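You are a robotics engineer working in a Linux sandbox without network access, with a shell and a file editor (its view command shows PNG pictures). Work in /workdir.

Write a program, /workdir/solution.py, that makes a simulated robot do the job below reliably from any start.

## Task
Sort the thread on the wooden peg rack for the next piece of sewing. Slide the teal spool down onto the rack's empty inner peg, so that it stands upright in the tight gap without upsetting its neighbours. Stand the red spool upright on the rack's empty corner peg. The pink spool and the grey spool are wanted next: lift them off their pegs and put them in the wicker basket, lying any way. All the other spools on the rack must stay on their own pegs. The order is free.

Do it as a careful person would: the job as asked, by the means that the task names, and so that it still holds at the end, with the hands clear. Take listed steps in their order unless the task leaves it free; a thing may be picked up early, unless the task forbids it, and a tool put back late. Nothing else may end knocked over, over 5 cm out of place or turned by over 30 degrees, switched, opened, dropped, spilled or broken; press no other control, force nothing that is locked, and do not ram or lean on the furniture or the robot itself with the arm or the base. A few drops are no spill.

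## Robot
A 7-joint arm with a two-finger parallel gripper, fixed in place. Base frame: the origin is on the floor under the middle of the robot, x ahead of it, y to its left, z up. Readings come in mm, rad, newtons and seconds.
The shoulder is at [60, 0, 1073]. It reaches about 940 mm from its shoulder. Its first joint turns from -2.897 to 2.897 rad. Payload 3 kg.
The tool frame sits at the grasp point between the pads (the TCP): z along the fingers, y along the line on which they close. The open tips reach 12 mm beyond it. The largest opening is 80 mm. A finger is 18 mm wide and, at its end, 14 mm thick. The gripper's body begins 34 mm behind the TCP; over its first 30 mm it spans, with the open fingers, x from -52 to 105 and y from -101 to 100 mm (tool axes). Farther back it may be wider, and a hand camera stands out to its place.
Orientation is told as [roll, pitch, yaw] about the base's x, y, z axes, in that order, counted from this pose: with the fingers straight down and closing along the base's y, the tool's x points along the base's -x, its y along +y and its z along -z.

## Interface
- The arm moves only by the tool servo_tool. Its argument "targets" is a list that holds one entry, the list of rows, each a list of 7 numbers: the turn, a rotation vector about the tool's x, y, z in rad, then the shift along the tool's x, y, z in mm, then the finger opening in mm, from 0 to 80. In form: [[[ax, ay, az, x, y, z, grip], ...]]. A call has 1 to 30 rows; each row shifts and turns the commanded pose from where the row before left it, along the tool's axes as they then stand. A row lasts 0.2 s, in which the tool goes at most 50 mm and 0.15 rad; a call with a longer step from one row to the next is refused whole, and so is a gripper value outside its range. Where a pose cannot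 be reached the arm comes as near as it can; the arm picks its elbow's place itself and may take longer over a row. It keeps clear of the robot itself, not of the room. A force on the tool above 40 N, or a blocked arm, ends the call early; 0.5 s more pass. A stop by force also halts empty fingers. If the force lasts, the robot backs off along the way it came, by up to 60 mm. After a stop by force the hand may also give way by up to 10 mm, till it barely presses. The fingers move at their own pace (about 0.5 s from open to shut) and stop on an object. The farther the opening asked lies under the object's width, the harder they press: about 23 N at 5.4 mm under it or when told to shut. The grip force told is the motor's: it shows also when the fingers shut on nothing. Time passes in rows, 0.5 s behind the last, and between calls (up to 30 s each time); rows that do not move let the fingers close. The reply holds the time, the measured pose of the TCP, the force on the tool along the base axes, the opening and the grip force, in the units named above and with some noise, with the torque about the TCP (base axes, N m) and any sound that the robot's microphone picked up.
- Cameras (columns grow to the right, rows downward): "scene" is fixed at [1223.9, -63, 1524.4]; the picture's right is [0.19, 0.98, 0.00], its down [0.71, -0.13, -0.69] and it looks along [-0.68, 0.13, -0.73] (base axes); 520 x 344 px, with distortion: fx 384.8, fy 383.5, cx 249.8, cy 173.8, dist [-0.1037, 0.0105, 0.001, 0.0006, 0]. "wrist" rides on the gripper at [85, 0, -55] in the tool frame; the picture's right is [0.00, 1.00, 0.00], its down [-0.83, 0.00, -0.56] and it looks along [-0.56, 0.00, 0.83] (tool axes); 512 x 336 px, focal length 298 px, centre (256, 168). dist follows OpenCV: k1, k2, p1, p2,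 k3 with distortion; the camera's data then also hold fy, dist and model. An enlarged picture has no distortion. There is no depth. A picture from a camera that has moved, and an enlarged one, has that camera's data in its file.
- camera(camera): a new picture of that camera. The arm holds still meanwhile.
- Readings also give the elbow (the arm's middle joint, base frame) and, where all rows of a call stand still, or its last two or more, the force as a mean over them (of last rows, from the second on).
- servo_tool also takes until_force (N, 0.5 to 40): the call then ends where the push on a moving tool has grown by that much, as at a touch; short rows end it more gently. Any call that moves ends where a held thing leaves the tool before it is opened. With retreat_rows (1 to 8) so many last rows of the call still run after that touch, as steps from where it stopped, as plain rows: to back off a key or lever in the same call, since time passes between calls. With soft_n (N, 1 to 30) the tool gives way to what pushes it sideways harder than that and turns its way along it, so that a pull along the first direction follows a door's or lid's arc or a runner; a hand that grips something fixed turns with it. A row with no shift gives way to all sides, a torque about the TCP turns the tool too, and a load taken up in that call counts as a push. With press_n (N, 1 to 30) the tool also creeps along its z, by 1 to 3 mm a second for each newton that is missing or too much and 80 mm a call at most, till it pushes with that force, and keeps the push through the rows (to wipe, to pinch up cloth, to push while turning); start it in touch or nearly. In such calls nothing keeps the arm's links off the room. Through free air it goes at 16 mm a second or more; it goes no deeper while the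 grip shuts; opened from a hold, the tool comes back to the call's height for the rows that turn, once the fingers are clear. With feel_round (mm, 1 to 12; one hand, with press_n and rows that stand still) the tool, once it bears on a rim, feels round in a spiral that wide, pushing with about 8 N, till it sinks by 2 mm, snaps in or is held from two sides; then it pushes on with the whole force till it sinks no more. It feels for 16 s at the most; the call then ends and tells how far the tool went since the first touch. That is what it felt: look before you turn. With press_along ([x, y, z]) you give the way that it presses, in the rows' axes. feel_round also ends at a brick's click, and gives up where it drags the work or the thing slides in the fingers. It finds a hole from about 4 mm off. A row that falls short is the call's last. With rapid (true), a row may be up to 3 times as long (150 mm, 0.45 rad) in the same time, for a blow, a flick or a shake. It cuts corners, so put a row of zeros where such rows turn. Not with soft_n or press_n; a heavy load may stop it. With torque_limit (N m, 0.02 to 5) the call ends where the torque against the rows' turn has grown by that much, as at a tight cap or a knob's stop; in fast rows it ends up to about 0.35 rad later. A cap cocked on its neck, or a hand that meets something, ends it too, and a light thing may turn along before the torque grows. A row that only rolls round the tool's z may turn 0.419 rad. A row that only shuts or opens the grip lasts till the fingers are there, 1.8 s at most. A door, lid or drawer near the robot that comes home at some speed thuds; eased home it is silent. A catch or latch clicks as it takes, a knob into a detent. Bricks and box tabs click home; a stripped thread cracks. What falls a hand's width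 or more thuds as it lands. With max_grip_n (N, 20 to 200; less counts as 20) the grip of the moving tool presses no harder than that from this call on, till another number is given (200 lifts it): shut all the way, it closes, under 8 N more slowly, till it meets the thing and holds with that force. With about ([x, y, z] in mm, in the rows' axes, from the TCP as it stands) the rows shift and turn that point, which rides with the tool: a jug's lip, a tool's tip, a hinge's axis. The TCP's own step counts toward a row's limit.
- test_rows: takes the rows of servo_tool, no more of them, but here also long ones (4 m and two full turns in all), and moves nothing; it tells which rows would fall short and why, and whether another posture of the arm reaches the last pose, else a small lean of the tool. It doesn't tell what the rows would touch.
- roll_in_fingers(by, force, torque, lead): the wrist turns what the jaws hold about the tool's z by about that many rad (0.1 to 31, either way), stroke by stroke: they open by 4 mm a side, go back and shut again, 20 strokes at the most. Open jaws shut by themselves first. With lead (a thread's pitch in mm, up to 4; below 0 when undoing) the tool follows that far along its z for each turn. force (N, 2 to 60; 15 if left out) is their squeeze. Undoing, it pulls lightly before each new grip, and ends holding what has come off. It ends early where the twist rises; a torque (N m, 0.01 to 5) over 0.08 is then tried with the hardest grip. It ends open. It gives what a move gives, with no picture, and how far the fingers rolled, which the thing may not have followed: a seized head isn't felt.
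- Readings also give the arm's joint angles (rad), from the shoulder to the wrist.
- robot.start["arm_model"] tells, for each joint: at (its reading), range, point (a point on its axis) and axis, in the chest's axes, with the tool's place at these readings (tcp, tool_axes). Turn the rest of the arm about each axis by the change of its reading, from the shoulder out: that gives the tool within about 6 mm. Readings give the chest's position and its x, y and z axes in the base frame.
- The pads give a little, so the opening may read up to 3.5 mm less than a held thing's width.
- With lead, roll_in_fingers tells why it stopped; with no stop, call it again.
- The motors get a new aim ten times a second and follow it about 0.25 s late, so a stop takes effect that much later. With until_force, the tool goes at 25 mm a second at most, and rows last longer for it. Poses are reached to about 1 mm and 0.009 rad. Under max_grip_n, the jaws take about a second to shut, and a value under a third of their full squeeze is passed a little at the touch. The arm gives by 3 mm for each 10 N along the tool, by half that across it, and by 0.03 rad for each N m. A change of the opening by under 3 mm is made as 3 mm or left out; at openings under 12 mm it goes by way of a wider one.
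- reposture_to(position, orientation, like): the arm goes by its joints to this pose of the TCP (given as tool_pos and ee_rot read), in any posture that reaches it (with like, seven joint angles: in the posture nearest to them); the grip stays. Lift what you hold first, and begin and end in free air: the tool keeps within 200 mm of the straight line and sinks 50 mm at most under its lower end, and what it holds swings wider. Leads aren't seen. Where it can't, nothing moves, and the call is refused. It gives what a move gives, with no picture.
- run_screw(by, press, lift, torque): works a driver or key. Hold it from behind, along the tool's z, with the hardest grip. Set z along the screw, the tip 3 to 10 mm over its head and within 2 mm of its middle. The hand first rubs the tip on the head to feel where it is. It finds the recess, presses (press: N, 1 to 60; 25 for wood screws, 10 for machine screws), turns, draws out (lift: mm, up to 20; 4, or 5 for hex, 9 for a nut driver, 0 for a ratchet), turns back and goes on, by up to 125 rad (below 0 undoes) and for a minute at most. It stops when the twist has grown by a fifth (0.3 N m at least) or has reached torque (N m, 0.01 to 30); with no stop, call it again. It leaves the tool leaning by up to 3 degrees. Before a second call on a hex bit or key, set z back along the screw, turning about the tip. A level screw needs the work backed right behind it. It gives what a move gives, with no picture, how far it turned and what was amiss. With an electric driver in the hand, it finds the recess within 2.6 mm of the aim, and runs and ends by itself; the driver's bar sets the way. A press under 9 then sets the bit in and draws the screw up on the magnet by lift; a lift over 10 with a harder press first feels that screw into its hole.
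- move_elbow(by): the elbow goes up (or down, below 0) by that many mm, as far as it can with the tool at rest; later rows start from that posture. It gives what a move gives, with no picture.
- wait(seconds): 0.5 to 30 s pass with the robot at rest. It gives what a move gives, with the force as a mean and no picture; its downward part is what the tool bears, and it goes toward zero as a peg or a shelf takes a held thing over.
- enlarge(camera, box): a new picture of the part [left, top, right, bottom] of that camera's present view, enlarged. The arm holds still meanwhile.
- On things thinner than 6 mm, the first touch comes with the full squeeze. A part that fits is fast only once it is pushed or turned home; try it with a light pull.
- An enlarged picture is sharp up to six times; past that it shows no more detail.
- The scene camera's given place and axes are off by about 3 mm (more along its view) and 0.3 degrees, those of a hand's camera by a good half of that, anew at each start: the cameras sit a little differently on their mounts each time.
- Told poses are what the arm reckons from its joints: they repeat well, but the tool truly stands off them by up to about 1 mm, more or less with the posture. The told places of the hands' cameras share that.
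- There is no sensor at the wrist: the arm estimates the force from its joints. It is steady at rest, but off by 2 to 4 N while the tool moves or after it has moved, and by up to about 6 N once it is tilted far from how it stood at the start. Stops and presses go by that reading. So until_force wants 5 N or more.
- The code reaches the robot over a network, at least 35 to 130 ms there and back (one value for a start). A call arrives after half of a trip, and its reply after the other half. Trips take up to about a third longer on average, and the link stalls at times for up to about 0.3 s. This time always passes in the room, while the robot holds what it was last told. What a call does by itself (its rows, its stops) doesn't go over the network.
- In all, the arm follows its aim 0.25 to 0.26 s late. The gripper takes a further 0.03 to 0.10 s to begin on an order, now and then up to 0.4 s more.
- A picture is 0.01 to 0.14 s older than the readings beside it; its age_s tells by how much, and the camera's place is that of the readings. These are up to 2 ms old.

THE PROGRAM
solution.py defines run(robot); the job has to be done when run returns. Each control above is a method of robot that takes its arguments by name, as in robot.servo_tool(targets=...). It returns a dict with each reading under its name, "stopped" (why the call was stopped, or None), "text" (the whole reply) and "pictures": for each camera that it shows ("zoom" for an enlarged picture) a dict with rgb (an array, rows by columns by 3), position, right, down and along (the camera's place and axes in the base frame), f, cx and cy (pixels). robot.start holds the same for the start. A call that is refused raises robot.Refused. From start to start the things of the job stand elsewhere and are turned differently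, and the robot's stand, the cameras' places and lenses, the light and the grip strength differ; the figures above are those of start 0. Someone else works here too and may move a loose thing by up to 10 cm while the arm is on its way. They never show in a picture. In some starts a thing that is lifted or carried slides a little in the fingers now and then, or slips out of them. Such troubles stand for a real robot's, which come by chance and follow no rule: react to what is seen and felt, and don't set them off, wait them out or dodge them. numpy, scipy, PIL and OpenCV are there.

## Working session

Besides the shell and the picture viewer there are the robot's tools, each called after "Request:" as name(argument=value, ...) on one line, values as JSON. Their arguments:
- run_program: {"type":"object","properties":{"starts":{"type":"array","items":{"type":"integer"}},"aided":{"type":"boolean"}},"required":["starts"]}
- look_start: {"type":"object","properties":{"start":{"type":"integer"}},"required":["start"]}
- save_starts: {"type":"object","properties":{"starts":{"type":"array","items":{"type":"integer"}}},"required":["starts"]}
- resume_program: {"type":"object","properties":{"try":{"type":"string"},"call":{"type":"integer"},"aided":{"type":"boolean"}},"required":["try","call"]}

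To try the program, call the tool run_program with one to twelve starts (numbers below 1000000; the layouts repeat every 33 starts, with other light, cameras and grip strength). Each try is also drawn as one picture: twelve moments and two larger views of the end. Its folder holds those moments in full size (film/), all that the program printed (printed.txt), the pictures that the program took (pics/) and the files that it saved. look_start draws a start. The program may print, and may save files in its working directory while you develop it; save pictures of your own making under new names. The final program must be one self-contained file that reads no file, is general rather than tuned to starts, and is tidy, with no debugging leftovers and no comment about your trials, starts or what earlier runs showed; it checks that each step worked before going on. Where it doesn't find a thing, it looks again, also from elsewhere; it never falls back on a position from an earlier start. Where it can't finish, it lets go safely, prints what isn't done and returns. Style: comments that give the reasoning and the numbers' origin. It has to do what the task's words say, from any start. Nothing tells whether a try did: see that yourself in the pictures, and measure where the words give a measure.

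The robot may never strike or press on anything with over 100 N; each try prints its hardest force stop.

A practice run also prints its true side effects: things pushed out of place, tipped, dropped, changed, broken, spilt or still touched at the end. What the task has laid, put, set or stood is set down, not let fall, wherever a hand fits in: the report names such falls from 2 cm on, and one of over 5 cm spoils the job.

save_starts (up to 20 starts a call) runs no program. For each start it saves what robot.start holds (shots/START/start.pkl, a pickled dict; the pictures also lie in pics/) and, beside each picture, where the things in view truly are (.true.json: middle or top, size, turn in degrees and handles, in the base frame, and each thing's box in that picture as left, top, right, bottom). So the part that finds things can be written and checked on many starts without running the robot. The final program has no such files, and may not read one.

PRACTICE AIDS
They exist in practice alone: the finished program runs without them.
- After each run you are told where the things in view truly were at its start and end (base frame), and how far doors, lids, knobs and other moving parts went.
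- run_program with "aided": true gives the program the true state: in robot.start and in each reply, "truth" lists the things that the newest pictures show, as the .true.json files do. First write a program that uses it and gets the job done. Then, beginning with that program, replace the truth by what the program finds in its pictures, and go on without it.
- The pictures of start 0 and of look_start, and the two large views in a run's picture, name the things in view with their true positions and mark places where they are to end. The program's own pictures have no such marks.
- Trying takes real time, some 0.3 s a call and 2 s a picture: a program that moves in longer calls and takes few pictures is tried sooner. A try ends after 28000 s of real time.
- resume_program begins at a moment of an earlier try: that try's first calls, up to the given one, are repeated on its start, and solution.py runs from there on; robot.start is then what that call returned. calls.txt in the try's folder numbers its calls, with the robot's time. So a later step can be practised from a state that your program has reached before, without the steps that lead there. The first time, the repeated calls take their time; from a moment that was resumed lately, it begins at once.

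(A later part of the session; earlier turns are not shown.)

```bash
cd /workdir; mkdir -p dev; cat > dev/mont.py <<'E'
import pickle, numpy as np, cv2, json
for g in range(0,33,9):
    ims=[]
    for s in range(g,g+9):
        if s<33:
            d=pickle.load(open(f'shots/{s}/start.pkl','rb'))
            im=d['pictures']['scene']['rgb'].copy()
            cv2.putText(im,str(s),(5,20),0,0.7,(255,255,0),2)
            im=cv2.resize(im,(520,344))
        else: im=np.zeros((344,520,3),np.uint8)
        ims.append(im)
    M=np.vstack([np.hstack(ims[i:i+3]) for i in (0,3,6)])
    cv2.imwrite(f'dev/m_scene_{g}.png',M[:,:,::-1])
for s in range(33):
    d=pickle.load(open(f'shots/{s}/start.pkl','rb'))
    t=json.load(open(f'shots/{s}/pics/000_scene.true.json'))['things']
    sc=d['pictures']['scene']; w=d['pictures']['wrist']
    print(s,d['tool_pos'],d['ee_rot'],'sh',d['arm_model']['point'][0],d['chest position'],'cam',sc['position'],sc['along'],sc['f'],sc['rgb'].shape,w['f'],w['rgb'].shape)
    for x in t: print('    ',x['name'],x.get('centre',x.get('top')),x['size'],x['yaw'],x.get('foot_top_z'))
E
python3 dev/mont.py
```

```text
0 [441.0, -46.1, 1118.2] [0.0, 0.0, 0.0] sh [60.0, 0.0, 0.0] [-0.0, -0.1, 1073.1] cam [1223.9  -63.  1524.4] [-0.6766  0.1274 -0.7252] 384.8 (344, 520, 3) 297.9 (336, 512, 3)
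     thread spool [838.0, -157.0, 774.0] [24.0, 24.0, 48.0] -85.0 [750.0, 798.0]
     front free rack peg [776.0, 97.0, 764.0] [28.0, 28.0] -45.0 None
     thread spool [595.0, 182.0, 774.0] [24.0, 24.0, 48.0] 101.0 [750.0, 798.0]
     thread spool [691.0, 182.0, 788.0] [24.0, 24.0, 48.0] -165.0 [764.0, 812.0]
     sewing basket [354.0, 431.0, 800.0] [320.0, 210.0, 100.0] 123.0 [750.0, 850.0]
     thread spool [832.0, 41.0, 788.0] [24.0, 24.0, 48.0] 35.0 [764.0, 812.0]
     thread spool [747.0, 125.0, 788.0] [24.0, 24.0, 48.0] -85.0 [764.0, 812.0]
     thread spool [804.0, 69.0, 788.0] [24.0, 24.0, 48.0] -5.0 [764.0, 812.0]
1 [333.5, 357.1, 1163.0] [0.0, 0.0, 0.0] sh [60.0, 0.0, 0.0] [0.1, 0.2, 1073.0] cam [ 373.5  838.3 1586.6] [ 0.0482 -0.7178 -0.6946] 416.0 (344, 520, 3) 297.9 (336, 512, 3)
     thread spool [784.0, -108.0, 774.0] [24.0, 24.0, 48.0] -164.0 [750.0, 798.0]
     front free rack peg [740.0, 62.0, 764.0] [28.0, 28.0] -45.0 None
     thread spool [518.0, 124.0, 774.0] [24.0, 24.0, 48.0] -73.0 [750.0, 798.0]
     back free rack peg [688.0, 179.0, 764.0] [28.0, 28.0] -45.0 None
     thread spool [655.0, 147.0, 788.0] [24.0, 24.0, 48.0] -165.0 [764.0, 812.0]
     sewing basket [295.0, 376.0, 800.0] [320.0, 210.0, 100.0] -40.0 [750.0, 850.0]
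     thread spool [797.0, 5.0, 788.0] [24.0, 24.0, 48.0] 35.0 [764.0, 812.0]
     thread spool [712.0, 90.0, 788.0] [24.0, 24.0, 48.0] -85.0 [764.0, 812.0]
     thread spool [769.0, 34.0, 788.0] [24.0, 24.0, 48.0] -5.0 [764.0, 812.0]
     thread spool [300.0, 351.0, 782.0] [24.0, 24.0, 48.0] -83.0 [758.0, 806.0]
     thread spool [264.0, 417.0, 782.0] [24.0, 24.0, 48.0] -130.0 [758.0, 806.0]
2 [321.0, 363.9, 1089.9] [0.0, 0.002, 0.0] sh [60.0, 0.0, 0.0] [0.0, -0.1, 1072.9] cam [ 666.   628.  1552.6] [-0.2619 -0.608  -0.7495] 439.8 (344, 520, 3) 297.9 (336, 512, 3)
     thread spool [592.0, -8.0, 774.0] [24.0, 24.0, 48.0] -17.0 [750.0, 798.0]
     front free rack peg [670.0, 62.0, 764.0] [28.0, 28.0] -45.0 None
     thread spool [658.0, -102.0, 774.0] [24.0, 24.0, 48.0] 70.0 [750.0, 798.0]
     back free rack peg [617.0, 179.0, 764.0] [28.0, 28.0] -45.0 None
     thread spool [585.0, 147.0, 788.0] [24.0, 24.0, 48.0] -165.0 [764.0, 812.0]
     sewing basket [353.0, 325.0, 800.0] [320.0, 210.0, 100.0] -45.0 [750.0, 850.0]
     thread spool [726.0, 5.0, 788.0] [24.0, 24.0, 48.0] 35.0 [764.0, 812.0]
     thread spool [641.0, 90.0, 788.0] [24.0, 24.0, 48.0] -85.0 [764.0, 812.0]
     thread spool [698.0, 34.0, 788.0] [24.0, 24.0, 48.0] -5.0 [764.0, 812.0]
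     thread spool [327.0, 369.0, 782.0] [24.0, 24.0, 48.0] -135.0 [758.0, 806.0]
     thread spool [357.0, 301.0, 782.0] [24.0, 24.0, 48.0] -88.0 [758.0, 806.0]
     stubby screwdriver [338.0, 564.0, 766.0] [95.0, 36.0, 33.0] 127.0 [750.0, 783.0]
     tailors chalk [560.0, 371.0, 753.0] [45.0, 41.0, 7.0] -20.0 [750.0, 757.0]
     lint brush [377.0, 598.0, 753.0] [88.0, 9.0, 6.0] -31.0 [750.0, 756.0]
     empty bobbin [546.0, 566.0, 760.0] [21.0, 20.0, 12.0] 48.0 [754.0, 765.0]
     empty bobbin [571.0, 538.0, 760.0] [21.0, 20.0, 12.0] 79.0 [754.0, 765.0]
3 [184.4, 419.3, 1076.2] [-0.002, 0.0, 0.0] sh [60.0, 0.0, 0.0] [0.1, -0.1, 1073.0] cam [ 606.   687.  1595.6] [-0.3827 -0.3045 -0.8722] 403.3 (344, 520, 3) 297.9 (336, 512, 3)
     thread spool [426.0, 414.0, 774.0] [24.0, 24.0, 48.0] -6.0 [750.0, 798.0]
     front free rack peg [430.0, 517.0, 764.0] [28.0, 28.0] 0.0 None
     thread spool [365.0, 425.0, 774.0] [24.0, 24.0, 48.0] -13.0 [750.0, 798.0]
     back free rack peg [310.0, 563.0, 764.0] [28.0, 28.0] 0.0 None
     thread spool [310.0, 517.0, 788.0] [24.0, 24.0, 48.0] -120.0 [764.0, 812.0]
     sewing basket [20.0, 480.0, 800.0] [320.0, 210.0, 100.0] 0.0 [750.0, 850.0]
     thread spool [510.0, 517.0, 788.0] [24.0, 24.0, 48.0] 80.0 [764.0, 812.0]
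     thread spool [390.0, 517.0, 788.0] [24.0, 24.0, 48.0] -40.0 [764.0, 812.0]
     thread spool [470.0, 517.0, 788.0] [24.0, 24.0, 48.0] 40.0 [764.0, 812.0]
     thread spool [40.0, 465.0, 782.0] [24.0, 24.0, 48.0] -43.0 [758.0, 806.0]
     thread spool [350.0, 517.0, 788.0] [24.0, 24.0, 48.0] -80.0 [764.0, 812.0]
     thread spool [350.0, 563.0, 788.0] [24.0, 24.0, 48.0] 40.0 [764.0, 812.0]
     thread spool [-30.0, 492.0, 782.0] [24.0, 24.0, 48.0] -90.0 [758.0, 806.0]
     thread spool [390.0, 563.0, 788.0] [24.0, 24.0, 48.0] 80.0 [764.0, 812.0]
     tailors chalk [134.0, 658.0, 753.0] [45.0, 41.0, 7.0] 25.0 [750.0, 757.0]
     thread spool [430.0, 563.0, 788.0] [24.0, 24.0, 48.0] 120.0 [764.0, 812.0]
4 [408.9, 314.8, 1097.3] [0.0, -0.002, 0.003] sh [60.0, 0.0, 0.0] [-0.1, 0.1, 1073.1] cam [ 118.5 -324.5 1521.1] [ 0.4406  0.6146 -0.6543] 439.3 (344, 520, 3) 297.9 (336, 512, 3)
     thread spool [699.0, -45.0, 774.0] [24.0, 24.0, 48.0] 130.0 [750.0, 798.0]
     front free rack peg [740.0, 132.0, 764.0] [28.0, 28.0] -45.0 None
     thread spool [637.0, 84.0, 774.0] [24.0, 24.0, 48.0] 150.0 [750.0, 798.0]
     back free rack peg [688.0, 250.0, 764.0] [28.0, 28.0] -45.0 None
     thread spool [655.0, 217.0, 788.0] [24.0, 24.0, 48.0] -165.0 [764.0, 812.0]
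     sewing basket [350.0, 387.0, 800.0] [320.0, 210.0, 100.0] -45.0 [750.0, 850.0]
     thread spool [797.0, 76.0, 788.0] [24.0, 24.0, 48.0] 35.0 [764.0, 812.0]
     thread spool [712.0, 161.0, 788.0] [24.0, 24.0, 48.0] -85.0 [764.0, 812.0]
     thread spool [769.0, 104.0, 788.0] [24.0, 24.0, 48.0] -5.0 [764.0, 812.0]
     thread spool [353.0, 362.0, 782.0] [24.0, 24.0, 48.0] -88.0 [758.0, 806.0]
     thread spool [323.0, 431.0, 782.0] [24.0, 24.0, 48.0] -135.0 [758.0, 806.0]
     tailors chalk [630.0, 442.0, 753.0] [45.0, 41.0, 7.0] -20.0 [750.0, 757.0]
     thread spool [684.0, 189.0, 788.0] [24.0, 24.0, 48.0] -125.0 [764.0, 812.0]
     thread spool [716.0, 221.0, 788.0] [24.0, 24.0, 48.0] -5.0 [764.0, 812.0]
5 [479.2, 149.9, 1150.4] [0.0, 0.0, 0.0] sh [60.0, 0.0, 0.0] [-0.0, 0.1, 1073.0] cam [ 497.2 -437.1 1596.3] [ 0.0032  0.6045 -0.7966] 439.8 (344, 520, 3) 297.9 (336, 512, 3)
     thread spool [751.0, -57.0, 774.0] [24.0, 24.0, 48.0] 36.0 [750.0, 798.0]
     front free rack peg [670.0, 62.0, 764.0] [28.0, 28.0] -45.0 None
     thread spool [604.0, -88.0, 774.0] [24.0, 24.0, 48.0] -96.0 [750.0, 798.0]
     back free rack peg [617.0, 179.0, 764.0] [28.0, 28.0] -45.0 None
     thread spool [585.0, 146.0, 788.0] [24.0, 24.0, 48.0] -165.0 [764.0, 812.0]
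     sewing basket [272.0, 389.0, 800.0] [320.0, 210.0, 100.0] 146.0 [750.0, 850.0]
     thread spool [726.0, 5.0, 788.0] [24.0, 24.0, 48.0] 35.0 [764.0, 812.0]
     thread spool [641.0, 90.0, 788.0] [24.0, 24.0, 48.0] -85.0 [764.0, 812.0]
     thread spool [698.0, 33.0, 788.0] [24.0, 24.0, 48.0] -5.0 [764.0, 812.0]
     thread spool [613.0, 118.0, 788.0] [24.0, 24.0, 48.0] -125.0 [764.0, 812.0]
     thread spool [646.0, 151.0, 788.0] [24.0, 24.0, 48.0] -5.0 [764.0, 812.0]
     thread spool [674.0, 122.0, 788.0] [24.0, 24.0, 48.0] 35.0 [764.0, 812.0]
     thread spool [702.0, 94.0, 788.0] [24.0, 24.0, 48.0] 75.0 [764.0, 812.0]
     thread rack [672.0, 92.0, 776.0] [250.0, 96.0, 52.0] -45.0 [750.0, 802.0]
     thread spool [730.0, 66.0, 788.0] [24.0, 24.0, 48.0] 115.0 [764.0, 812.0]
6 [354.7, 334.3, 1064.3] [0.0, 0.0, -0.004] sh [60.0, 0.0, 0.0] [-0.1, -0.1, 1073.0] cam [ 531.5  743.9 1612.8] [-0.2755 -0.3969 -0.8755] 432.3 (344, 520, 3) 297.9 (336, 512, 3)
     thread spool [499.0, 374.0, 774.0] [24.0, 24.0, 48.0] -47.0 [750.0, 798.0]
     front free rack peg [430.0, 517.0, 764.0] [28.0, 28.0] 0.0 None
     thread spool [404.0, 392.0, 774.0] [24.0, 24.0, 48.0] -126.0 [750.0, 798.0]
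     back free rack peg [310.0, 563.0, 764.0] [28.0, 28.0] 0.0 None
     thread spool [310.0, 517.0, 788.0] [24.0, 24.0, 48.0] -120.0 [764.0, 812.0]
     sewing basket [6.0, 431.0, 800.0] [320.0, 210.0, 100.0] 3.0 [750.0, 850.0]
     thread spool [510.0, 517.0, 788.0] [24.0, 24.0, 48.0] 80.0 [764.0, 812.0]
     thread spool [390.0, 517.0, 788.0] [24.0, 24.0, 48.0] -40.0 [764.0, 812.0]
     thread spool [470.0, 517.0, 788.0] [24.0, 24.0, 48.0] 40.0 [764.0, 812.0]
     thread spool [350.0, 517.0, 788.0] [24.0, 24.0, 48.0] -80.0 [764.0, 812.0]
     thread spool [350.0, 563.0, 788.0] [24.0, 24.0, 48.0] 40.0 [764.0, 812.0]
     thread spool [390.0, 563.0, 788.0] [24.0, 24.0, 48.0] 80.0 [764.0, 812.0]
     thread spool [430.0, 563.0, 788.0] [24.0, 24.0, 48.0] 120.0 [764.0, 812.0]
     thread rack [410.0, 540.0, 776.0] [250.0, 96.0, 52.0] 0.0 [750.0, 802.0]
     thread spool [470.0, 563.0, 788.0] [24.0, 24.0, 48.0] 160.0 [764.0, 812.0]
     thread spool [510.0, 563.0, 788.0] [24.0, 24.0, 48.0] -160.0 [764.0, 812.0]
7 [-111.7, 472.2, 1162.5] [0.0, 0.0, 0.0] sh [60.0, 0.0, 0.0] [-0.1, -0.1, 1072.9] cam [ 890.8  569.  1370.9] [-0.8048 -0.1949 -0.5606] 328.1 (344, 520, 3) 297.9 (336, 512, 3)
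     thread spool [459.0, 432.0, 774.0] [24.0, 24.0, 48.0] 126.0 [750.0, 798.0]
     thread spool [495.0, 506.0, 774.0] [24.0, 24.0, 48.0] -70.0 [750.0, 798.0]
     back free rack peg [260.0, 613.0, 764.0] [28.0, 28.0] 0.0 None
     thread spool [260.0, 567.0, 788.0] [24.0, 24.0, 48.0] -120.0 [764.0, 812.0]
     sewing basket [11.0, 515.0, 800.0] [320.0, 210.0, 100.0] 3.0 [750.0, 850.0]
     thread spool [460.0, 567.0, 788.0] [24.0, 24.0, 48.0] 80.0 [764.0, 812.0]
     thread spool [340.0, 567.0, 788.0] [24.0, 24.0, 48.0] -40.0 [764.0, 812.0]
     thread spool [420.0, 567.0, 788.0] [24.0, 24.0, 48.0] 40.0 [764.0, 812.0]
     thread spool [-39.0, 525.0, 782.0] [24.0, 24.0, 48.0] -87.0 [758.0, 806.0]
     thread spool [32.0, 501.0, 782.0] [24.0, 24.0, 48.0] -40.0 [758.0, 806.0]
8 [259.8, 393.9, 1148.3] [0.002, 0.002, 0.0] sh [60.0, 0.0, 0.0] [0.1, 0.0, 1073.0] cam [ 957.2  357.8 1653.7] [-0.5228 -0.2046 -0.8276] 409.3 (344, 520, 3) 297.9 (336, 512, 3)
     thread spool [723.0, -7.0, 774.0] [24.0, 24.0, 48.0] 36.0 [750.0, 798.0]
     front free rack peg [705.0, 168.0, 764.0] [28.0, 28.0] -45.0 None
     thread spool [684.0, 38.0, 774.0] [24.0, 24.0, 48.0] 49.0 [750.0, 798.0]
     back free rack peg [653.0, 285.0, 764.0] [28.0, 28.0] -45.0 None
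     thread spool [620.0, 253.0, 788.0] [24.0, 24.0, 48.0] -165.0 [764.0, 812.0]
     sewing basket [334.0, 448.0, 800.0] [320.0, 210.0, 100.0] 145.0 [750.0, 850.0]
     thread spool [762.0, 111.0, 788.0] [24.0, 24.0, 48.0] 35.0 [764.0, 812.0]
     thread spool [677.0, 196.0, 788.0] [24.0, 24.0, 48.0] -85.0 [764.0, 812.0]
     thread spool [733.0, 140.0, 788.0] [24.0, 24.0, 48.0] -5.0 [764.0, 812.0]
     thread spool [326.0, 472.0, 782.0] [24.0, 24.0, 48.0] 102.0 [758.0, 806.0]
     thread spool [368.0, 410.0, 782.0] [24.0, 24.0, 48.0] 55.0 [758.0, 806.0]
9 [314.8, 451.0, 1107.5] [0.0, 0.0, 0.0] sh [60.0, 0.0, 0.0] [-0.2, -0.1, 1073.0] cam [ 846.1 -362.6 1622.5] [-0.4546  0.6678 -0.5893] 439.8 (344, 520, 3) 297.9 (336, 512, 3)
     thread spool [623.0, 457.0, 774.0] [24.0, 24.0, 48.0] -95.0 [750.0, 798.0]
     front free rack peg [430.0, 567.0, 764.0] [28.0, 28.0] 0.0 None
     thread spool [248.0, 535.0, 774.0] [24.0, 24.0, 48.0] 5.0 [750.0, 798.0]
     back free rack peg [310.0, 613.0, 764.0] [28.0, 28.0] 0.0 None
     thread spool [310.0, 567.0, 788.0] [24.0, 24.0, 48.0] -120.0 [764.0, 812.0]
     sewing basket [24.0, 475.0, 800.0] [320.0, 210.0, 100.0] 0.0 [750.0, 850.0]
     thread spool [510.0, 567.0, 788.0] [24.0, 24.0, 48.0] 80.0 [764.0, 812.0]
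     thread spool [390.0, 567.0, 788.0] [24.0, 24.0, 48.0] -40.0 [764.0, 812.0]
     thread spool [470.0, 567.0, 788.0] [24.0, 24.0, 48.0] 40.0 [764.0, 812.0]
     thread spool [350.0, 567.0, 788.0] [24.0, 24.0, 48.0] -80.0 [764.0, 812.0]
     thread spool [350.0, 613.0, 788.0] [24.0, 24.0, 48.0] 40.0 [764.0, 812.0]
     thread spool [390.0, 613.0, 788.0] [24.0, 24.0, 48.0] 80.0 [764.0, 812.0]
     thread spool [430.0, 613.0, 788.0] [24.0, 24.0, 48.0] 120.0 [764.0, 812.0]
     thread rack [410.0, 590.0, 776.0] [250.0, 96.0, 52.0] 0.0 [750.0, 802.0]
     thread spool [470.0, 613.0, 788.0] [24.0, 24.0, 48.0] 160.0 [764.0, 812.0]
     thread spool [510.0, 613.0, 788.0] [24.0, 24.0, 48.0] -160.0 [764.0, 812.0]
10 [271.1, 337.1, 1156.5] [-0.004, 0.0, -0.002] sh [60.0, 0.0, 0.0] [0.0, -0.2, 1072.9] cam [-230.2  818.9 1557.6] [ 0.5287 -0.492  -0.6917] 439.8 (344, 520, 3) 297.9 (336, 512, 3)
     thread spool [619.0, 497.0, 774.0] [24.0, 24.0, 48.0] -20.0 [750.0, 798.0]
     front free rack peg [380.0, 517.0, 764.0] [28.0, 28.0] 0.0 None
     thread spool [336.0, 390.0, 774.0] [24.0, 24.0, 48.0] 94.0 [750.0, 798.0]
     back free rack peg [260.0, 563.0, 764.0] [28.0, 28.0] 0.0 None
     thread spool [260.0, 517.0, 788.0] [24.0, 24.0, 48.0] -120.0 [764.0, 812.0]
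     sewing basket [53.0, 428.0, 800.0] [320.0, 210.0, 100.0] -175.0 [750.0, 850.0]
     thread spool [460.0, 517.0, 788.0] [24.0, 24.0, 48.0] 80.0 [764.0, 812.0]
     thread spool [340.0, 517.0, 788.0] [24.0, 24.0, 48.0] -40.0 [764.0, 812.0]
     thread spool [420.0, 517.0, 788.0] [24.0, 24.0, 48.0] 40.0 [764.0, 812.0]
     thread spool [300.0, 517.0, 788.0] [24.0, 24.0, 48.0] -80.0 [764.0, 812.0]
     thread spool [104.0, 420.0, 782.0] [24.0, 24.0, 48.0] 95.0 [758.0, 806.0]
     thread spool [300.0, 563.0, 788.0] [24.0, 24.0, 48.0] 40.0 [764.0, 812.0]
     thread spool [340.0, 563.0, 788.0] [24.0, 24.0, 48.0] 80.0 [764.0, 812.0]
     thread spool [380.0, 563.0, 788.0] [24.0, 24.0, 48.0] 120.0 [764.0, 812.0]
11 [314.4, 369.4, 1123.0] [0.0, 0.0, 0.0] sh [60.0, 0.0, 0.0] [0.1, 0.1, 1073.0] cam [ 880.4  331.8 1425.6] [-0.6931  0.1531 -0.7044] 414.1 (344, 520, 3) 297.9 (336, 512, 3)
     thread spool [555.0, 469.0, 774.0] [24.0, 24.0, 48.0] -42.0 [750.0, 798.0]
     front free rack peg [430.0, 567.0, 764.0] [28.0, 28.0] 0.0 None
     thread spool [309.0, 435.0, 774.0] [24.0, 24.0, 48.0] -180.0 [750.0, 798.0]
     back free rack peg [310.0, 613.0, 764.0] [28.0, 28.0] 0.0 None
     thread spool [310.0, 567.0, 788.0] [24.0, 24.0, 48.0] -120.0 [764.0, 812.0]
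     sewing basket [90.0, 552.0, 800.0] [320.0, 210.0, 100.0] 179.0 [750.0, 850.0]
     thread spool [510.0, 567.0, 788.0] [24.0, 24.0, 48.0] 80.0 [764.0, 812.0]
     thread spool [390.0, 567.0, 788.0] [24.0, 24.0, 48.0] -40.0 [764.0, 812.0]
     thread spool [470.0, 567.0, 788.0] [24.0, 24.0, 48.0] 40.0 [764.0, 812.0]
     thread spool [350.0, 567.0, 788.0] [24.0, 24.0, 48.0] -80.0 [764.0, 812.0]
     thread spool [350.0, 613.0, 788.0] [24.0, 24.0, 48.0] 40.0 [764.0, 812.0]
     thread spool [140.0, 539.0, 782.0] [24.0, 24.0, 48.0] 89.0 [758.0, 806.0]
     thread spool [390.0, 613.0, 788.0] [24.0, 24.0, 48.0] 80.0 [764.0, 812.0]
     thread spool [430.0, 613.0, 788.0] [24.0, 24.0, 48.0] 120.0 [764.0, 812.0]
     thread rack [410.0, 590.0, 776.0] [250.0, 96.0, 52.0] 0.0 [750.0, 802.0]
     thread spool [470.0, 613.0, 788.0] [24.0, 24.0, 48.0] 160.0 [764.0, 812.0]
12 [379.8, 353.0, 1158.3] [0.0, 0.0, 0.0] sh [60.0, 0.0, 0.0] [-0.0, 0.0, 1073.0] cam [ 171.7  973.4 1579.4] [ 0.1074 -0.6412 -0.7598] 435.7 (344, 520, 3) 297.9 (336, 512, 3)
< truncated lines 177-280 >
     thread spool [712.0, 161.0, 788.0] [24.0, 24.0, 48.0] -85.0 [764.0, 812.0]
     thread spool [769.0, 104.0, 788.0] [24.0, 24.0, 48.0] -5.0 [764.0, 812.0]
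     thread spool [290.0, 480.0, 782.0] [24.0, 24.0, 48.0] 59.0 [758.0, 806.0]
     thread spool [244.0, 539.0, 782.0] [24.0, 24.0, 48.0] 106.0 [758.0, 806.0]
     stubby screwdriver [409.0, 635.0, 766.0] [95.0, 36.0, 33.0] 127.0 [750.0, 783.0]
     lint brush [448.0, 669.0, 753.0] [88.0, 9.0, 6.0] -31.0 [750.0, 756.0]
     tailors chalk [630.0, 442.0, 753.0] [45.0, 41.0, 7.0] -20.0 [750.0, 757.0]
20 [548.5, 15.6, 1165.9] [-0.002, 0.002, 0.002] sh [60.0, 0.0, 0.0] [-0.1, -0.1, 1072.9] cam [1044.8  327.5 1566.5] [-0.6045 -0.1795 -0.7761] 439.8 (344, 520, 3) 297.9 (336, 512, 3)
     thread spool [667.0, -17.0, 774.0] [24.0, 24.0, 48.0] -15.0 [750.0, 798.0]
     front free rack peg [705.0, 97.0, 764.0] [28.0, 28.0] -45.0 None
     thread spool [693.0, -58.0, 774.0] [24.0, 24.0, 48.0] -14.0 [750.0, 798.0]
     back free rack peg [653.0, 215.0, 764.0] [28.0, 28.0] -45.0 None
     thread spool [620.0, 182.0, 788.0] [24.0, 24.0, 48.0] -165.0 [764.0, 812.0]
     sewing basket [312.0, 409.0, 800.0] [320.0, 210.0, 100.0] 138.0 [750.0, 850.0]
     thread spool [762.0, 41.0, 788.0] [24.0, 24.0, 48.0] 35.0 [764.0, 812.0]
     thread spool [677.0, 125.0, 788.0] [24.0, 24.0, 48.0] -85.0 [764.0, 812.0]
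     thread spool [733.0, 69.0, 788.0] [24.0, 24.0, 48.0] -5.0 [764.0, 812.0]
     thread spool [648.0, 154.0, 788.0] [24.0, 24.0, 48.0] -125.0 [764.0, 812.0]
     thread spool [709.0, 158.0, 788.0] [24.0, 24.0, 48.0] 35.0 [764.0, 812.0]
     thread spool [681.0, 186.0, 788.0] [24.0, 24.0, 48.0] -5.0 [764.0, 812.0]
     thread spool [737.0, 130.0, 788.0] [24.0, 24.0, 48.0] 75.0 [764.0, 812.0]
     thread spool [766.0, 101.0, 788.0] [24.0, 24.0, 48.0] 115.0 [764.0, 812.0]
21 [267.0, 404.5, 1166.5] [-0.002, -0.003, 0.005] sh [60.0, 0.0, 0.0] [-0.1, 0.1, 1073.0] cam [ -22.6 1021.6 1554.1] [ 0.2799 -0.6448 -0.7112] 439.8 (344, 520, 3) 297.9 (336, 512, 3)
     thread spool [469.0, 481.0, 774.0] [24.0, 24.0, 48.0] 79.0 [750.0, 798.0]
     front free rack peg [430.0, 567.0, 764.0] [28.0, 28.0] 0.0 None
     thread spool [244.0, 673.0, 774.0] [24.0, 24.0, 48.0] -16.0 [750.0, 798.0]
     back free rack peg [310.0, 613.0, 764.0] [28.0, 28.0] 0.0 None
     thread spool [310.0, 567.0, 788.0] [24.0, 24.0, 48.0] -120.0 [764.0, 812.0]
     sewing basket [20.0, 530.0, 800.0] [320.0, 210.0, 100.0] 0.0 [750.0, 850.0]
     thread spool [510.0, 567.0, 788.0] [24.0, 24.0, 48.0] 80.0 [764.0, 812.0]
     thread spool [390.0, 567.0, 788.0] [24.0, 24.0, 48.0] -40.0 [764.0, 812.0]
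     thread spool [470.0, 567.0, 788.0] [24.0, 24.0, 48.0] 40.0 [764.0, 812.0]
     thread spool [350.0, 567.0, 788.0] [24.0, 24.0, 48.0] -80.0 [764.0, 812.0]
     thread spool [350.0, 613.0, 788.0] [24.0, 24.0, 48.0] 40.0 [764.0, 812.0]
     thread spool [390.0, 613.0, 788.0] [24.0, 24.0, 48.0] 80.0 [764.0, 812.0]
22 [299.2, 473.1, 1136.8] [0.0, 0.0, 0.0] sh [60.0, 0.0, 0.0] [-0.2, 0.2, 1073.0] cam [ 997.3  483.5 1631.2] [-0.4998 -0.3287 -0.8013] 387.4 (344, 520, 3) 297.9 (336, 512, 3)
     thread spool [788.0, -76.0, 774.0] [24.0, 24.0, 48.0] 118.0 [750.0, 798.0]
     front free rack peg [740.0, 132.0, 764.0] [28.0, 28.0] -45.0 None
     thread spool [634.0, 25.0, 774.0] [24.0, 24.0, 48.0] -106.0 [750.0, 798.0]
     back free rack peg [688.0, 250.0, 764.0] [28.0, 28.0] -45.0 None
     thread spool [655.0, 217.0, 788.0] [24.0, 24.0, 48.0] -165.0 [764.0, 812.0]
     sewing basket [389.0, 417.0, 800.0] [320.0, 210.0, 100.0] -36.0 [750.0, 850.0]
     thread spool [797.0, 76.0, 788.0] [24.0, 24.0, 48.0] 35.0 [764.0, 812.0]
     thread spool [712.0, 161.0, 788.0] [24.0, 24.0, 48.0] -85.0 [764.0, 812.0]
     thread spool [769.0, 104.0, 788.0] [24.0, 24.0, 48.0] -5.0 [764.0, 812.0]
     thread spool [356.0, 456.0, 782.0] [24.0, 24.0, 48.0] -126.0 [758.0, 806.0]
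     thread spool [396.0, 393.0, 782.0] [24.0, 24.0, 48.0] -79.0 [758.0, 806.0]
     stubby screwdriver [409.0, 635.0, 766.0] [95.0, 36.0, 33.0] 127.0 [750.0, 783.0]
23 [47.7, 472.8, 1155.1] [0.0, 0.0, 0.0] sh [60.0, 0.0, 0.0] [0.0, 0.0, 1073.1] cam [-125.4  805.7 1643.1] [ 0.4572 -0.4174 -0.7853] 431.9 (344, 520, 3) 297.9 (336, 512, 3)
     thread spool [670.0, 524.0, 774.0] [24.0, 24.0, 48.0] -95.0 [750.0, 798.0]
     front free rack peg [480.0, 517.0, 764.0] [28.0, 28.0] 0.0 None
     thread spool [283.0, 457.0, 774.0] [24.0, 24.0, 48.0] -117.0 [750.0, 798.0]
     back free rack peg [360.0, 563.0, 764.0] [28.0, 28.0] 0.0 None
     thread spool [360.0, 517.0, 788.0] [24.0, 24.0, 48.0] -120.0 [764.0, 812.0]
     sewing basket [70.0, 480.0, 800.0] [320.0, 210.0, 100.0] 0.0 [750.0, 850.0]
     thread spool [560.0, 517.0, 788.0] [24.0, 24.0, 48.0] 80.0 [764.0, 812.0]
     thread spool [440.0, 517.0, 788.0] [24.0, 24.0, 48.0] -40.0 [764.0, 812.0]
     thread spool [520.0, 517.0, 788.0] [24.0, 24.0, 48.0] 40.0 [764.0, 812.0]
     thread spool [20.0, 492.0, 782.0] [24.0, 24.0, 48.0] -90.0 [758.0, 806.0]
     thread spool [90.0, 465.0, 782.0] [24.0, 24.0, 48.0] -43.0 [758.0, 806.0]
24 [25.8, 453.2, 1166.3] [0.0, 0.0, 0.0] sh [60.0, 0.0, 0.0] [0.1, -0.1, 1073.0] cam [ 799.4  896.3 1493.3] [-0.5112 -0.5586 -0.6533] 367.4 (344, 520, 3) 297.9 (336, 512, 3)
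     thread spool [649.0, 462.0, 774.0] [24.0, 24.0, 48.0] -115.0 [750.0, 798.0]
     front free rack peg [480.0, 567.0, 764.0] [28.0, 28.0] 0.0 None
     thread spool [393.0, 502.0, 774.0] [24.0, 24.0, 48.0] 31.0 [750.0, 798.0]
     back free rack peg [360.0, 613.0, 764.0] [28.0, 28.0] 0.0 None
     thread spool [360.0, 567.0, 788.0] [24.0, 24.0, 48.0] -120.0 [764.0, 812.0]
     sewing basket [100.0, 530.0, 800.0] [320.0, 210.0, 100.0] 178.0 [750.0, 850.0]
     thread spool [560.0, 567.0, 788.0] [24.0, 24.0, 48.0] 80.0 [764.0, 812.0]
     thread spool [440.0, 567.0, 788.0] [24.0, 24.0, 48.0] -40.0 [764.0, 812.0]
     thread spool [520.0, 567.0, 788.0] [24.0, 24.0, 48.0] 40.0 [764.0, 812.0]
     thread spool [80.0, 546.0, 782.0] [24.0, 24.0, 48.0] 135.0 [758.0, 806.0]
     thread spool [150.0, 517.0, 782.0] [24.0, 24.0, 48.0] 88.0 [758.0, 806.0]
25 [391.5, 295.8, 1153.9] [0.0, 0.0, 0.0] sh [60.0, 0.0, 0.0] [0.1, 0.1, 1072.9] cam [ 934.6  257.2 1392.8] [-0.732   0.1832 -0.6562] 418.9 (344, 520, 3) 297.9 (336, 512, 3)
     thread spool [572.0, 390.0, 774.0] [24.0, 24.0, 48.0] -36.0 [750.0, 798.0]
     front free rack peg [480.0, 517.0, 764.0] [28.0, 28.0] 0.0 None
     thread spool [300.0, 616.0, 774.0] [24.0, 24.0, 48.0] 23.0 [750.0, 798.0]
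     back free rack peg [360.0, 563.0, 764.0] [28.0, 28.0] 0.0 None
     thread spool [360.0, 517.0, 788.0] [24.0, 24.0, 48.0] -120.0 [764.0, 812.0]
     sewing basket [70.0, 480.0, 800.0] [320.0, 210.0, 100.0] 0.0 [750.0, 850.0]
     thread spool [560.0, 517.0, 788.0] [24.0, 24.0, 48.0] 80.0 [764.0, 812.0]
     thread spool [440.0, 517.0, 788.0] [24.0, 24.0, 48.0] -40.0 [764.0, 812.0]
     thread spool [520.0, 517.0, 788.0] [24.0, 24.0, 48.0] 40.0 [764.0, 812.0]
     thread spool [400.0, 517.0, 788.0] [24.0, 24.0, 48.0] -80.0 [764.0, 812.0]
26 [440.5, 203.4, 1070.5] [0.0, 0.0, 0.0] sh [60.0, 0.0, 0.0] [0.0, -0.2, 1073.0] cam [1096.6 -325.7 1417.5] [-0.571   0.4803 -0.6658] 371.6 (344, 520, 3) 297.9 (336, 512, 3)
     thread spool [867.0, -41.0, 774.0] [24.0, 24.0, 48.0] 68.0 [750.0, 798.0]
     front free rack peg [740.0, 62.0, 764.0] [28.0, 28.0] -45.0 None
     thread spool [721.0, -42.0, 774.0] [24.0, 24.0, 48.0] -161.0 [750.0, 798.0]
     back free rack peg [688.0, 179.0, 764.0] [28.0, 28.0] -45.0 None
     thread spool [655.0, 147.0, 788.0] [24.0, 24.0, 48.0] -165.0 [764.0, 812.0]
     sewing basket [321.0, 362.0, 800.0] [320.0, 210.0, 100.0] 132.0 [750.0, 850.0]
     thread spool [797.0, 5.0, 788.0] [24.0, 24.0, 48.0] 35.0 [764.0, 812.0]
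     thread spool [712.0, 90.0, 788.0] [24.0, 24.0, 48.0] -85.0 [764.0, 812.0]
     thread spool [769.0, 34.0, 788.0] [24.0, 24.0, 48.0] -5.0 [764.0, 812.0]
     thread spool [346.0, 317.0, 782.0] [24.0, 24.0, 48.0] 42.0 [758.0, 806.0]
     thread spool [319.0, 387.0, 782.0] [24.0, 24.0, 48.0] 89.0 [758.0, 806.0]
     thread spool [684.0, 118.0, 788.0] [24.0, 24.0, 48.0] -125.0 [764.0, 812.0]
     thread spool [716.0, 151.0, 788.0] [24.0, 24.0, 48.0] -5.0 [764.0, 812.0]
     tailors chalk [630.0, 371.0, 753.0] [45.0, 41.0, 7.0] -20.0 [750.0, 757.0]
     thread spool [745.0, 123.0, 788.0] [24.0, 24.0, 48.0] 35.0 [764.0, 812.0]
     thread rack [742.0, 92.0, 776.0] [250.0, 96.0, 52.0] -45.0 [750.0, 802.0]
27 [392.6, 284.8, 1106.8] [0.0, 0.0, 0.0] sh [60.0, 0.0, 0.0] [-0.1, 0.1, 1073.0] cam [ 250.  1008.8 1551.8] [-0.0038 -0.6478 -0.7618] 439.8 (344, 520, 3) 297.9 (336, 512, 3)
     thread spool [471.0, 492.0, 774.0] [24.0, 24.0, 48.0] -82.0 [750.0, 798.0]
     front free rack peg [430.0, 567.0, 764.0] [28.0, 28.0] 0.0 None
     thread spool [401.0, 446.0, 774.0] [24.0, 24.0, 48.0] -105.0 [750.0, 798.0]
     back free rack peg [310.0, 613.0, 764.0] [28.0, 28.0] 0.0 None
     thread spool [310.0, 567.0, 788.0] [24.0, 24.0, 48.0] -120.0 [764.0, 812.0]
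     sewing basket [20.0, 530.0, 800.0] [320.0, 210.0, 100.0] 0.0 [750.0, 850.0]
     thread spool [510.0, 567.0, 788.0] [24.0, 24.0, 48.0] 80.0 [764.0, 812.0]
     thread spool [390.0, 567.0, 788.0] [24.0, 24.0, 48.0] -40.0 [764.0, 812.0]
     thread spool [470.0, 567.0, 788.0] [24.0, 24.0, 48.0] 40.0 [764.0, 812.0]
     thread spool [350.0, 567.0, 788.0] [24.0, 24.0, 48.0] -80.0 [764.0, 812.0]
28 [416.4, 175.1, 1164.0] [0.0, 0.002, -0.002] sh [60.0, 0.0, 0.0] [-0.0, -0.1, 1073.0] cam [1034.6 -252.3 1454.1] [-0.6093  0.4251 -0.6693] 348.8 (344, 520, 3) 297.9 (336, 512, 3)
     thread spool [730.0, -68.0, 774.0] [24.0, 24.0, 48.0] 10.0 [750.0, 798.0]
     front free rack peg [740.0, 132.0, 764.0] [28.0, 28.0] -45.0 None
     thread spool [593.0, 172.0, 774.0] [24.0, 24.0, 48.0] -99.0 [750.0, 798.0]
     back free rack peg [688.0, 250.0, 764.0] [28.0, 28.0] -45.0 None
     thread spool [655.0, 217.0, 788.0] [24.0, 24.0, 48.0] -165.0 [764.0, 812.0]
     sewing basket [369.0, 413.0, 800.0] [320.0, 210.0, 100.0] 145.0 [750.0, 850.0]
     thread spool [797.0, 76.0, 788.0] [24.0, 24.0, 48.0] 35.0 [764.0, 812.0]
     thread spool [712.0, 161.0, 788.0] [24.0, 24.0, 48.0] -85.0 [764.0, 812.0]
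     thread spool [769.0, 104.0, 788.0] [24.0, 24.0, 48.0] -5.0 [764.0, 812.0]
     thread spool [403.0, 374.0, 782.0] [24.0, 24.0, 48.0] 55.0 [758.0, 806.0]
29 [444.5, 195.8, 1079.2] [0.0, -0.002, 0.0] sh [60.0, 0.0, 0.0] [-0.0, 0.1, 1073.2] cam [  45.9  636.5 1564.1] [ 0.4608 -0.4674 -0.7545] 314.7 (344, 520, 3) 297.9 (336, 512, 3)
     thread spool [824.0, 26.0, 774.0] [24.0, 24.0, 48.0] 30.0 [750.0, 798.0]
     front free rack peg [670.0, 132.0, 764.0] [28.0, 28.0] -45.0 None
     thread spool [417.0, 177.0, 774.0] [24.0, 24.0, 48.0] -91.0 [750.0, 798.0]
     back free rack peg [617.0, 250.0, 764.0] [28.0, 28.0] -45.0 None
     thread spool [585.0, 217.0, 788.0] [24.0, 24.0, 48.0] -165.0 [764.0, 812.0]
     sewing basket [353.0, 396.0, 800.0] [320.0, 210.0, 100.0] -45.0 [750.0, 850.0]
     thread spool [726.0, 76.0, 788.0] [24.0, 24.0, 48.0] 35.0 [764.0, 812.0]
     thread spool [641.0, 161.0, 788.0] [24.0, 24.0, 48.0] -85.0 [764.0, 812.0]
     thread spool [698.0, 104.0, 788.0] [24.0, 24.0, 48.0] -5.0 [764.0, 812.0]
     thread spool [613.0, 189.0, 788.0] [24.0, 24.0, 48.0] -125.0 [764.0, 812.0]
     thread spool [646.0, 222.0, 788.0] [24.0, 24.0, 48.0] -5.0 [764.0, 812.0]
     thread spool [357.0, 371.0, 782.0] [24.0, 24.0, 48.0] -88.0 [758.0, 806.0]
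     thread spool [674.0, 193.0, 788.0] [24.0, 24.0, 48.0] 35.0 [764.0, 812.0]
     thread spool [702.0, 165.0, 788.0] [24.0, 24.0, 48.0] 75.0 [764.0, 812.0]
     thread rack [672.0, 163.0, 776.0] [250.0, 96.0, 52.0] -45.0 [750.0, 802.0]
     thread spool [327.0, 440.0, 782.0] [24.0, 24.0, 48.0] -135.0 [758.0, 806.0]
30 [398.6, 111.7, 1157.5] [0.0, 0.002, -0.002] sh [60.0, 0.0, 0.0] [-0.2, -0.2, 1072.9] cam [-160.6  726.1 1609.7] [ 0.5263 -0.3415 -0.7787] 333.2 (344, 520, 3) 297.9 (336, 512, 3)
     thread spool [536.0, 478.0, 774.0] [24.0, 24.0, 48.0] 7.0 [750.0, 798.0]
     thread spool [368.0, 474.0, 774.0] [24.0, 24.0, 48.0] -175.0 [750.0, 798.0]
     back free rack peg [310.0, 613.0, 764.0] [28.0, 28.0] 0.0 None
     thread spool [310.0, 567.0, 788.0] [24.0, 24.0, 48.0] -120.0 [764.0, 812.0]
     sewing basket [81.0, 534.0, 800.0] [320.0, 210.0, 100.0] 177.0 [750.0, 850.0]
     thread spool [510.0, 567.0, 788.0] [24.0, 24.0, 48.0] 80.0 [764.0, 812.0]
     thread spool [390.0, 567.0, 788.0] [24.0, 24.0, 48.0] -40.0 [764.0, 812.0]
     thread spool [470.0, 567.0, 788.0] [24.0, 24.0, 48.0] 40.0 [764.0, 812.0]
31 [397.5, 120.4, 1113.1] [-0.002, 0.0, 0.0] sh [60.0, 0.0, 0.0] [-0.2, -0.0, 1072.8] cam [-295.1  576.2 1589.2] [ 0.5857 -0.1674 -0.7931] 319.3 (344, 520, 3) 297.9 (336, 512, 3)
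     thread spool [583.0, 467.0, 774.0] [24.0, 24.0, 48.0] -23.0 [750.0, 798.0]
     thread spool [245.0, 569.0, 774.0] [24.0, 24.0, 48.0] 129.0 [750.0, 798.0]
     back free rack peg [310.0, 613.0, 764.0] [28.0, 28.0] 0.0 None
     thread spool [310.0, 567.0, 788.0] [24.0, 24.0, 48.0] -120.0 [764.0, 812.0]
     sewing basket [20.0, 530.0, 800.0] [320.0, 210.0, 100.0] 0.0 [750.0, 850.0]
     thread spool [510.0, 567.0, 788.0] [24.0, 24.0, 48.0] 80.0 [764.0, 812.0]
     thread spool [390.0, 567.0, 788.0] [24.0, 24.0, 48.0] -40.0 [764.0, 812.0]
     thread spool [470.0, 567.0, 788.0] [24.0, 24.0, 48.0] 40.0 [764.0, 812.0]
32 [530.7, 41.2, 1134.6] [0.0, 0.0, 0.0] sh [60.0, 0.0, 0.0] [0.0, -0.1, 1073.0] cam [1129.5  -25.1 1482.1] [-0.6881  0.0979 -0.719 ] 404.6 (344, 520, 3) 297.9 (336, 512, 3)
     thread spool [761.0, -82.0, 774.0] [24.0, 24.0, 48.0] -139.0 [750.0, 798.0]
     front free rack peg [634.0, 97.0, 764.0] [28.0, 28.0] -45.0 None
     thread spool [494.0, 228.0, 774.0] [24.0, 24.0, 48.0] 0.0 [750.0, 798.0]
     back free rack peg [582.0, 214.0, 764.0] [28.0, 28.0] -45.0 None
     thread spool [549.0, 182.0, 788.0] [24.0, 24.0, 48.0] -165.0 [764.0, 812.0]
     sewing basket [318.0, 361.0, 800.0] [320.0, 210.0, 100.0] -45.0 [750.0, 850.0]
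     thread spool [691.0, 40.0, 788.0] [24.0, 24.0, 48.0] 35.0 [764.0, 812.0]
     thread spool [606.0, 125.0, 788.0] [24.0, 24.0, 48.0] -85.0 [764.0, 812.0]
     thread spool [663.0, 69.0, 788.0] [24.0, 24.0, 48.0] -5.0 [764.0, 812.0]
     thread spool [578.0, 153.0, 788.0] [24.0, 24.0, 48.0] -125.0 [764.0, 812.0]
     thread spool [639.0, 158.0, 788.0] [24.0, 24.0, 48.0] 35.0 [764.0, 812.0]
     thread spool [667.0, 129.0, 788.0] [24.0, 24.0, 48.0] 75.0 [764.0, 812.0]
     thread spool [610.0, 186.0, 788.0] [24.0, 24.0, 48.0] -5.0 [764.0, 812.0]
     thread spool [695.0, 101.0, 788.0] [24.0, 24.0, 48.0] 115.0 [764.0, 812.0]
     thread spool [723.0, 73.0, 788.0] [24.0, 24.0, 48.0] 155.0 [764.0, 812.0]
     thread rack [636.0, 127.0, 776.0] [250.0, 96.0, 52.0] -45.0 [750.0, 802.0]
```

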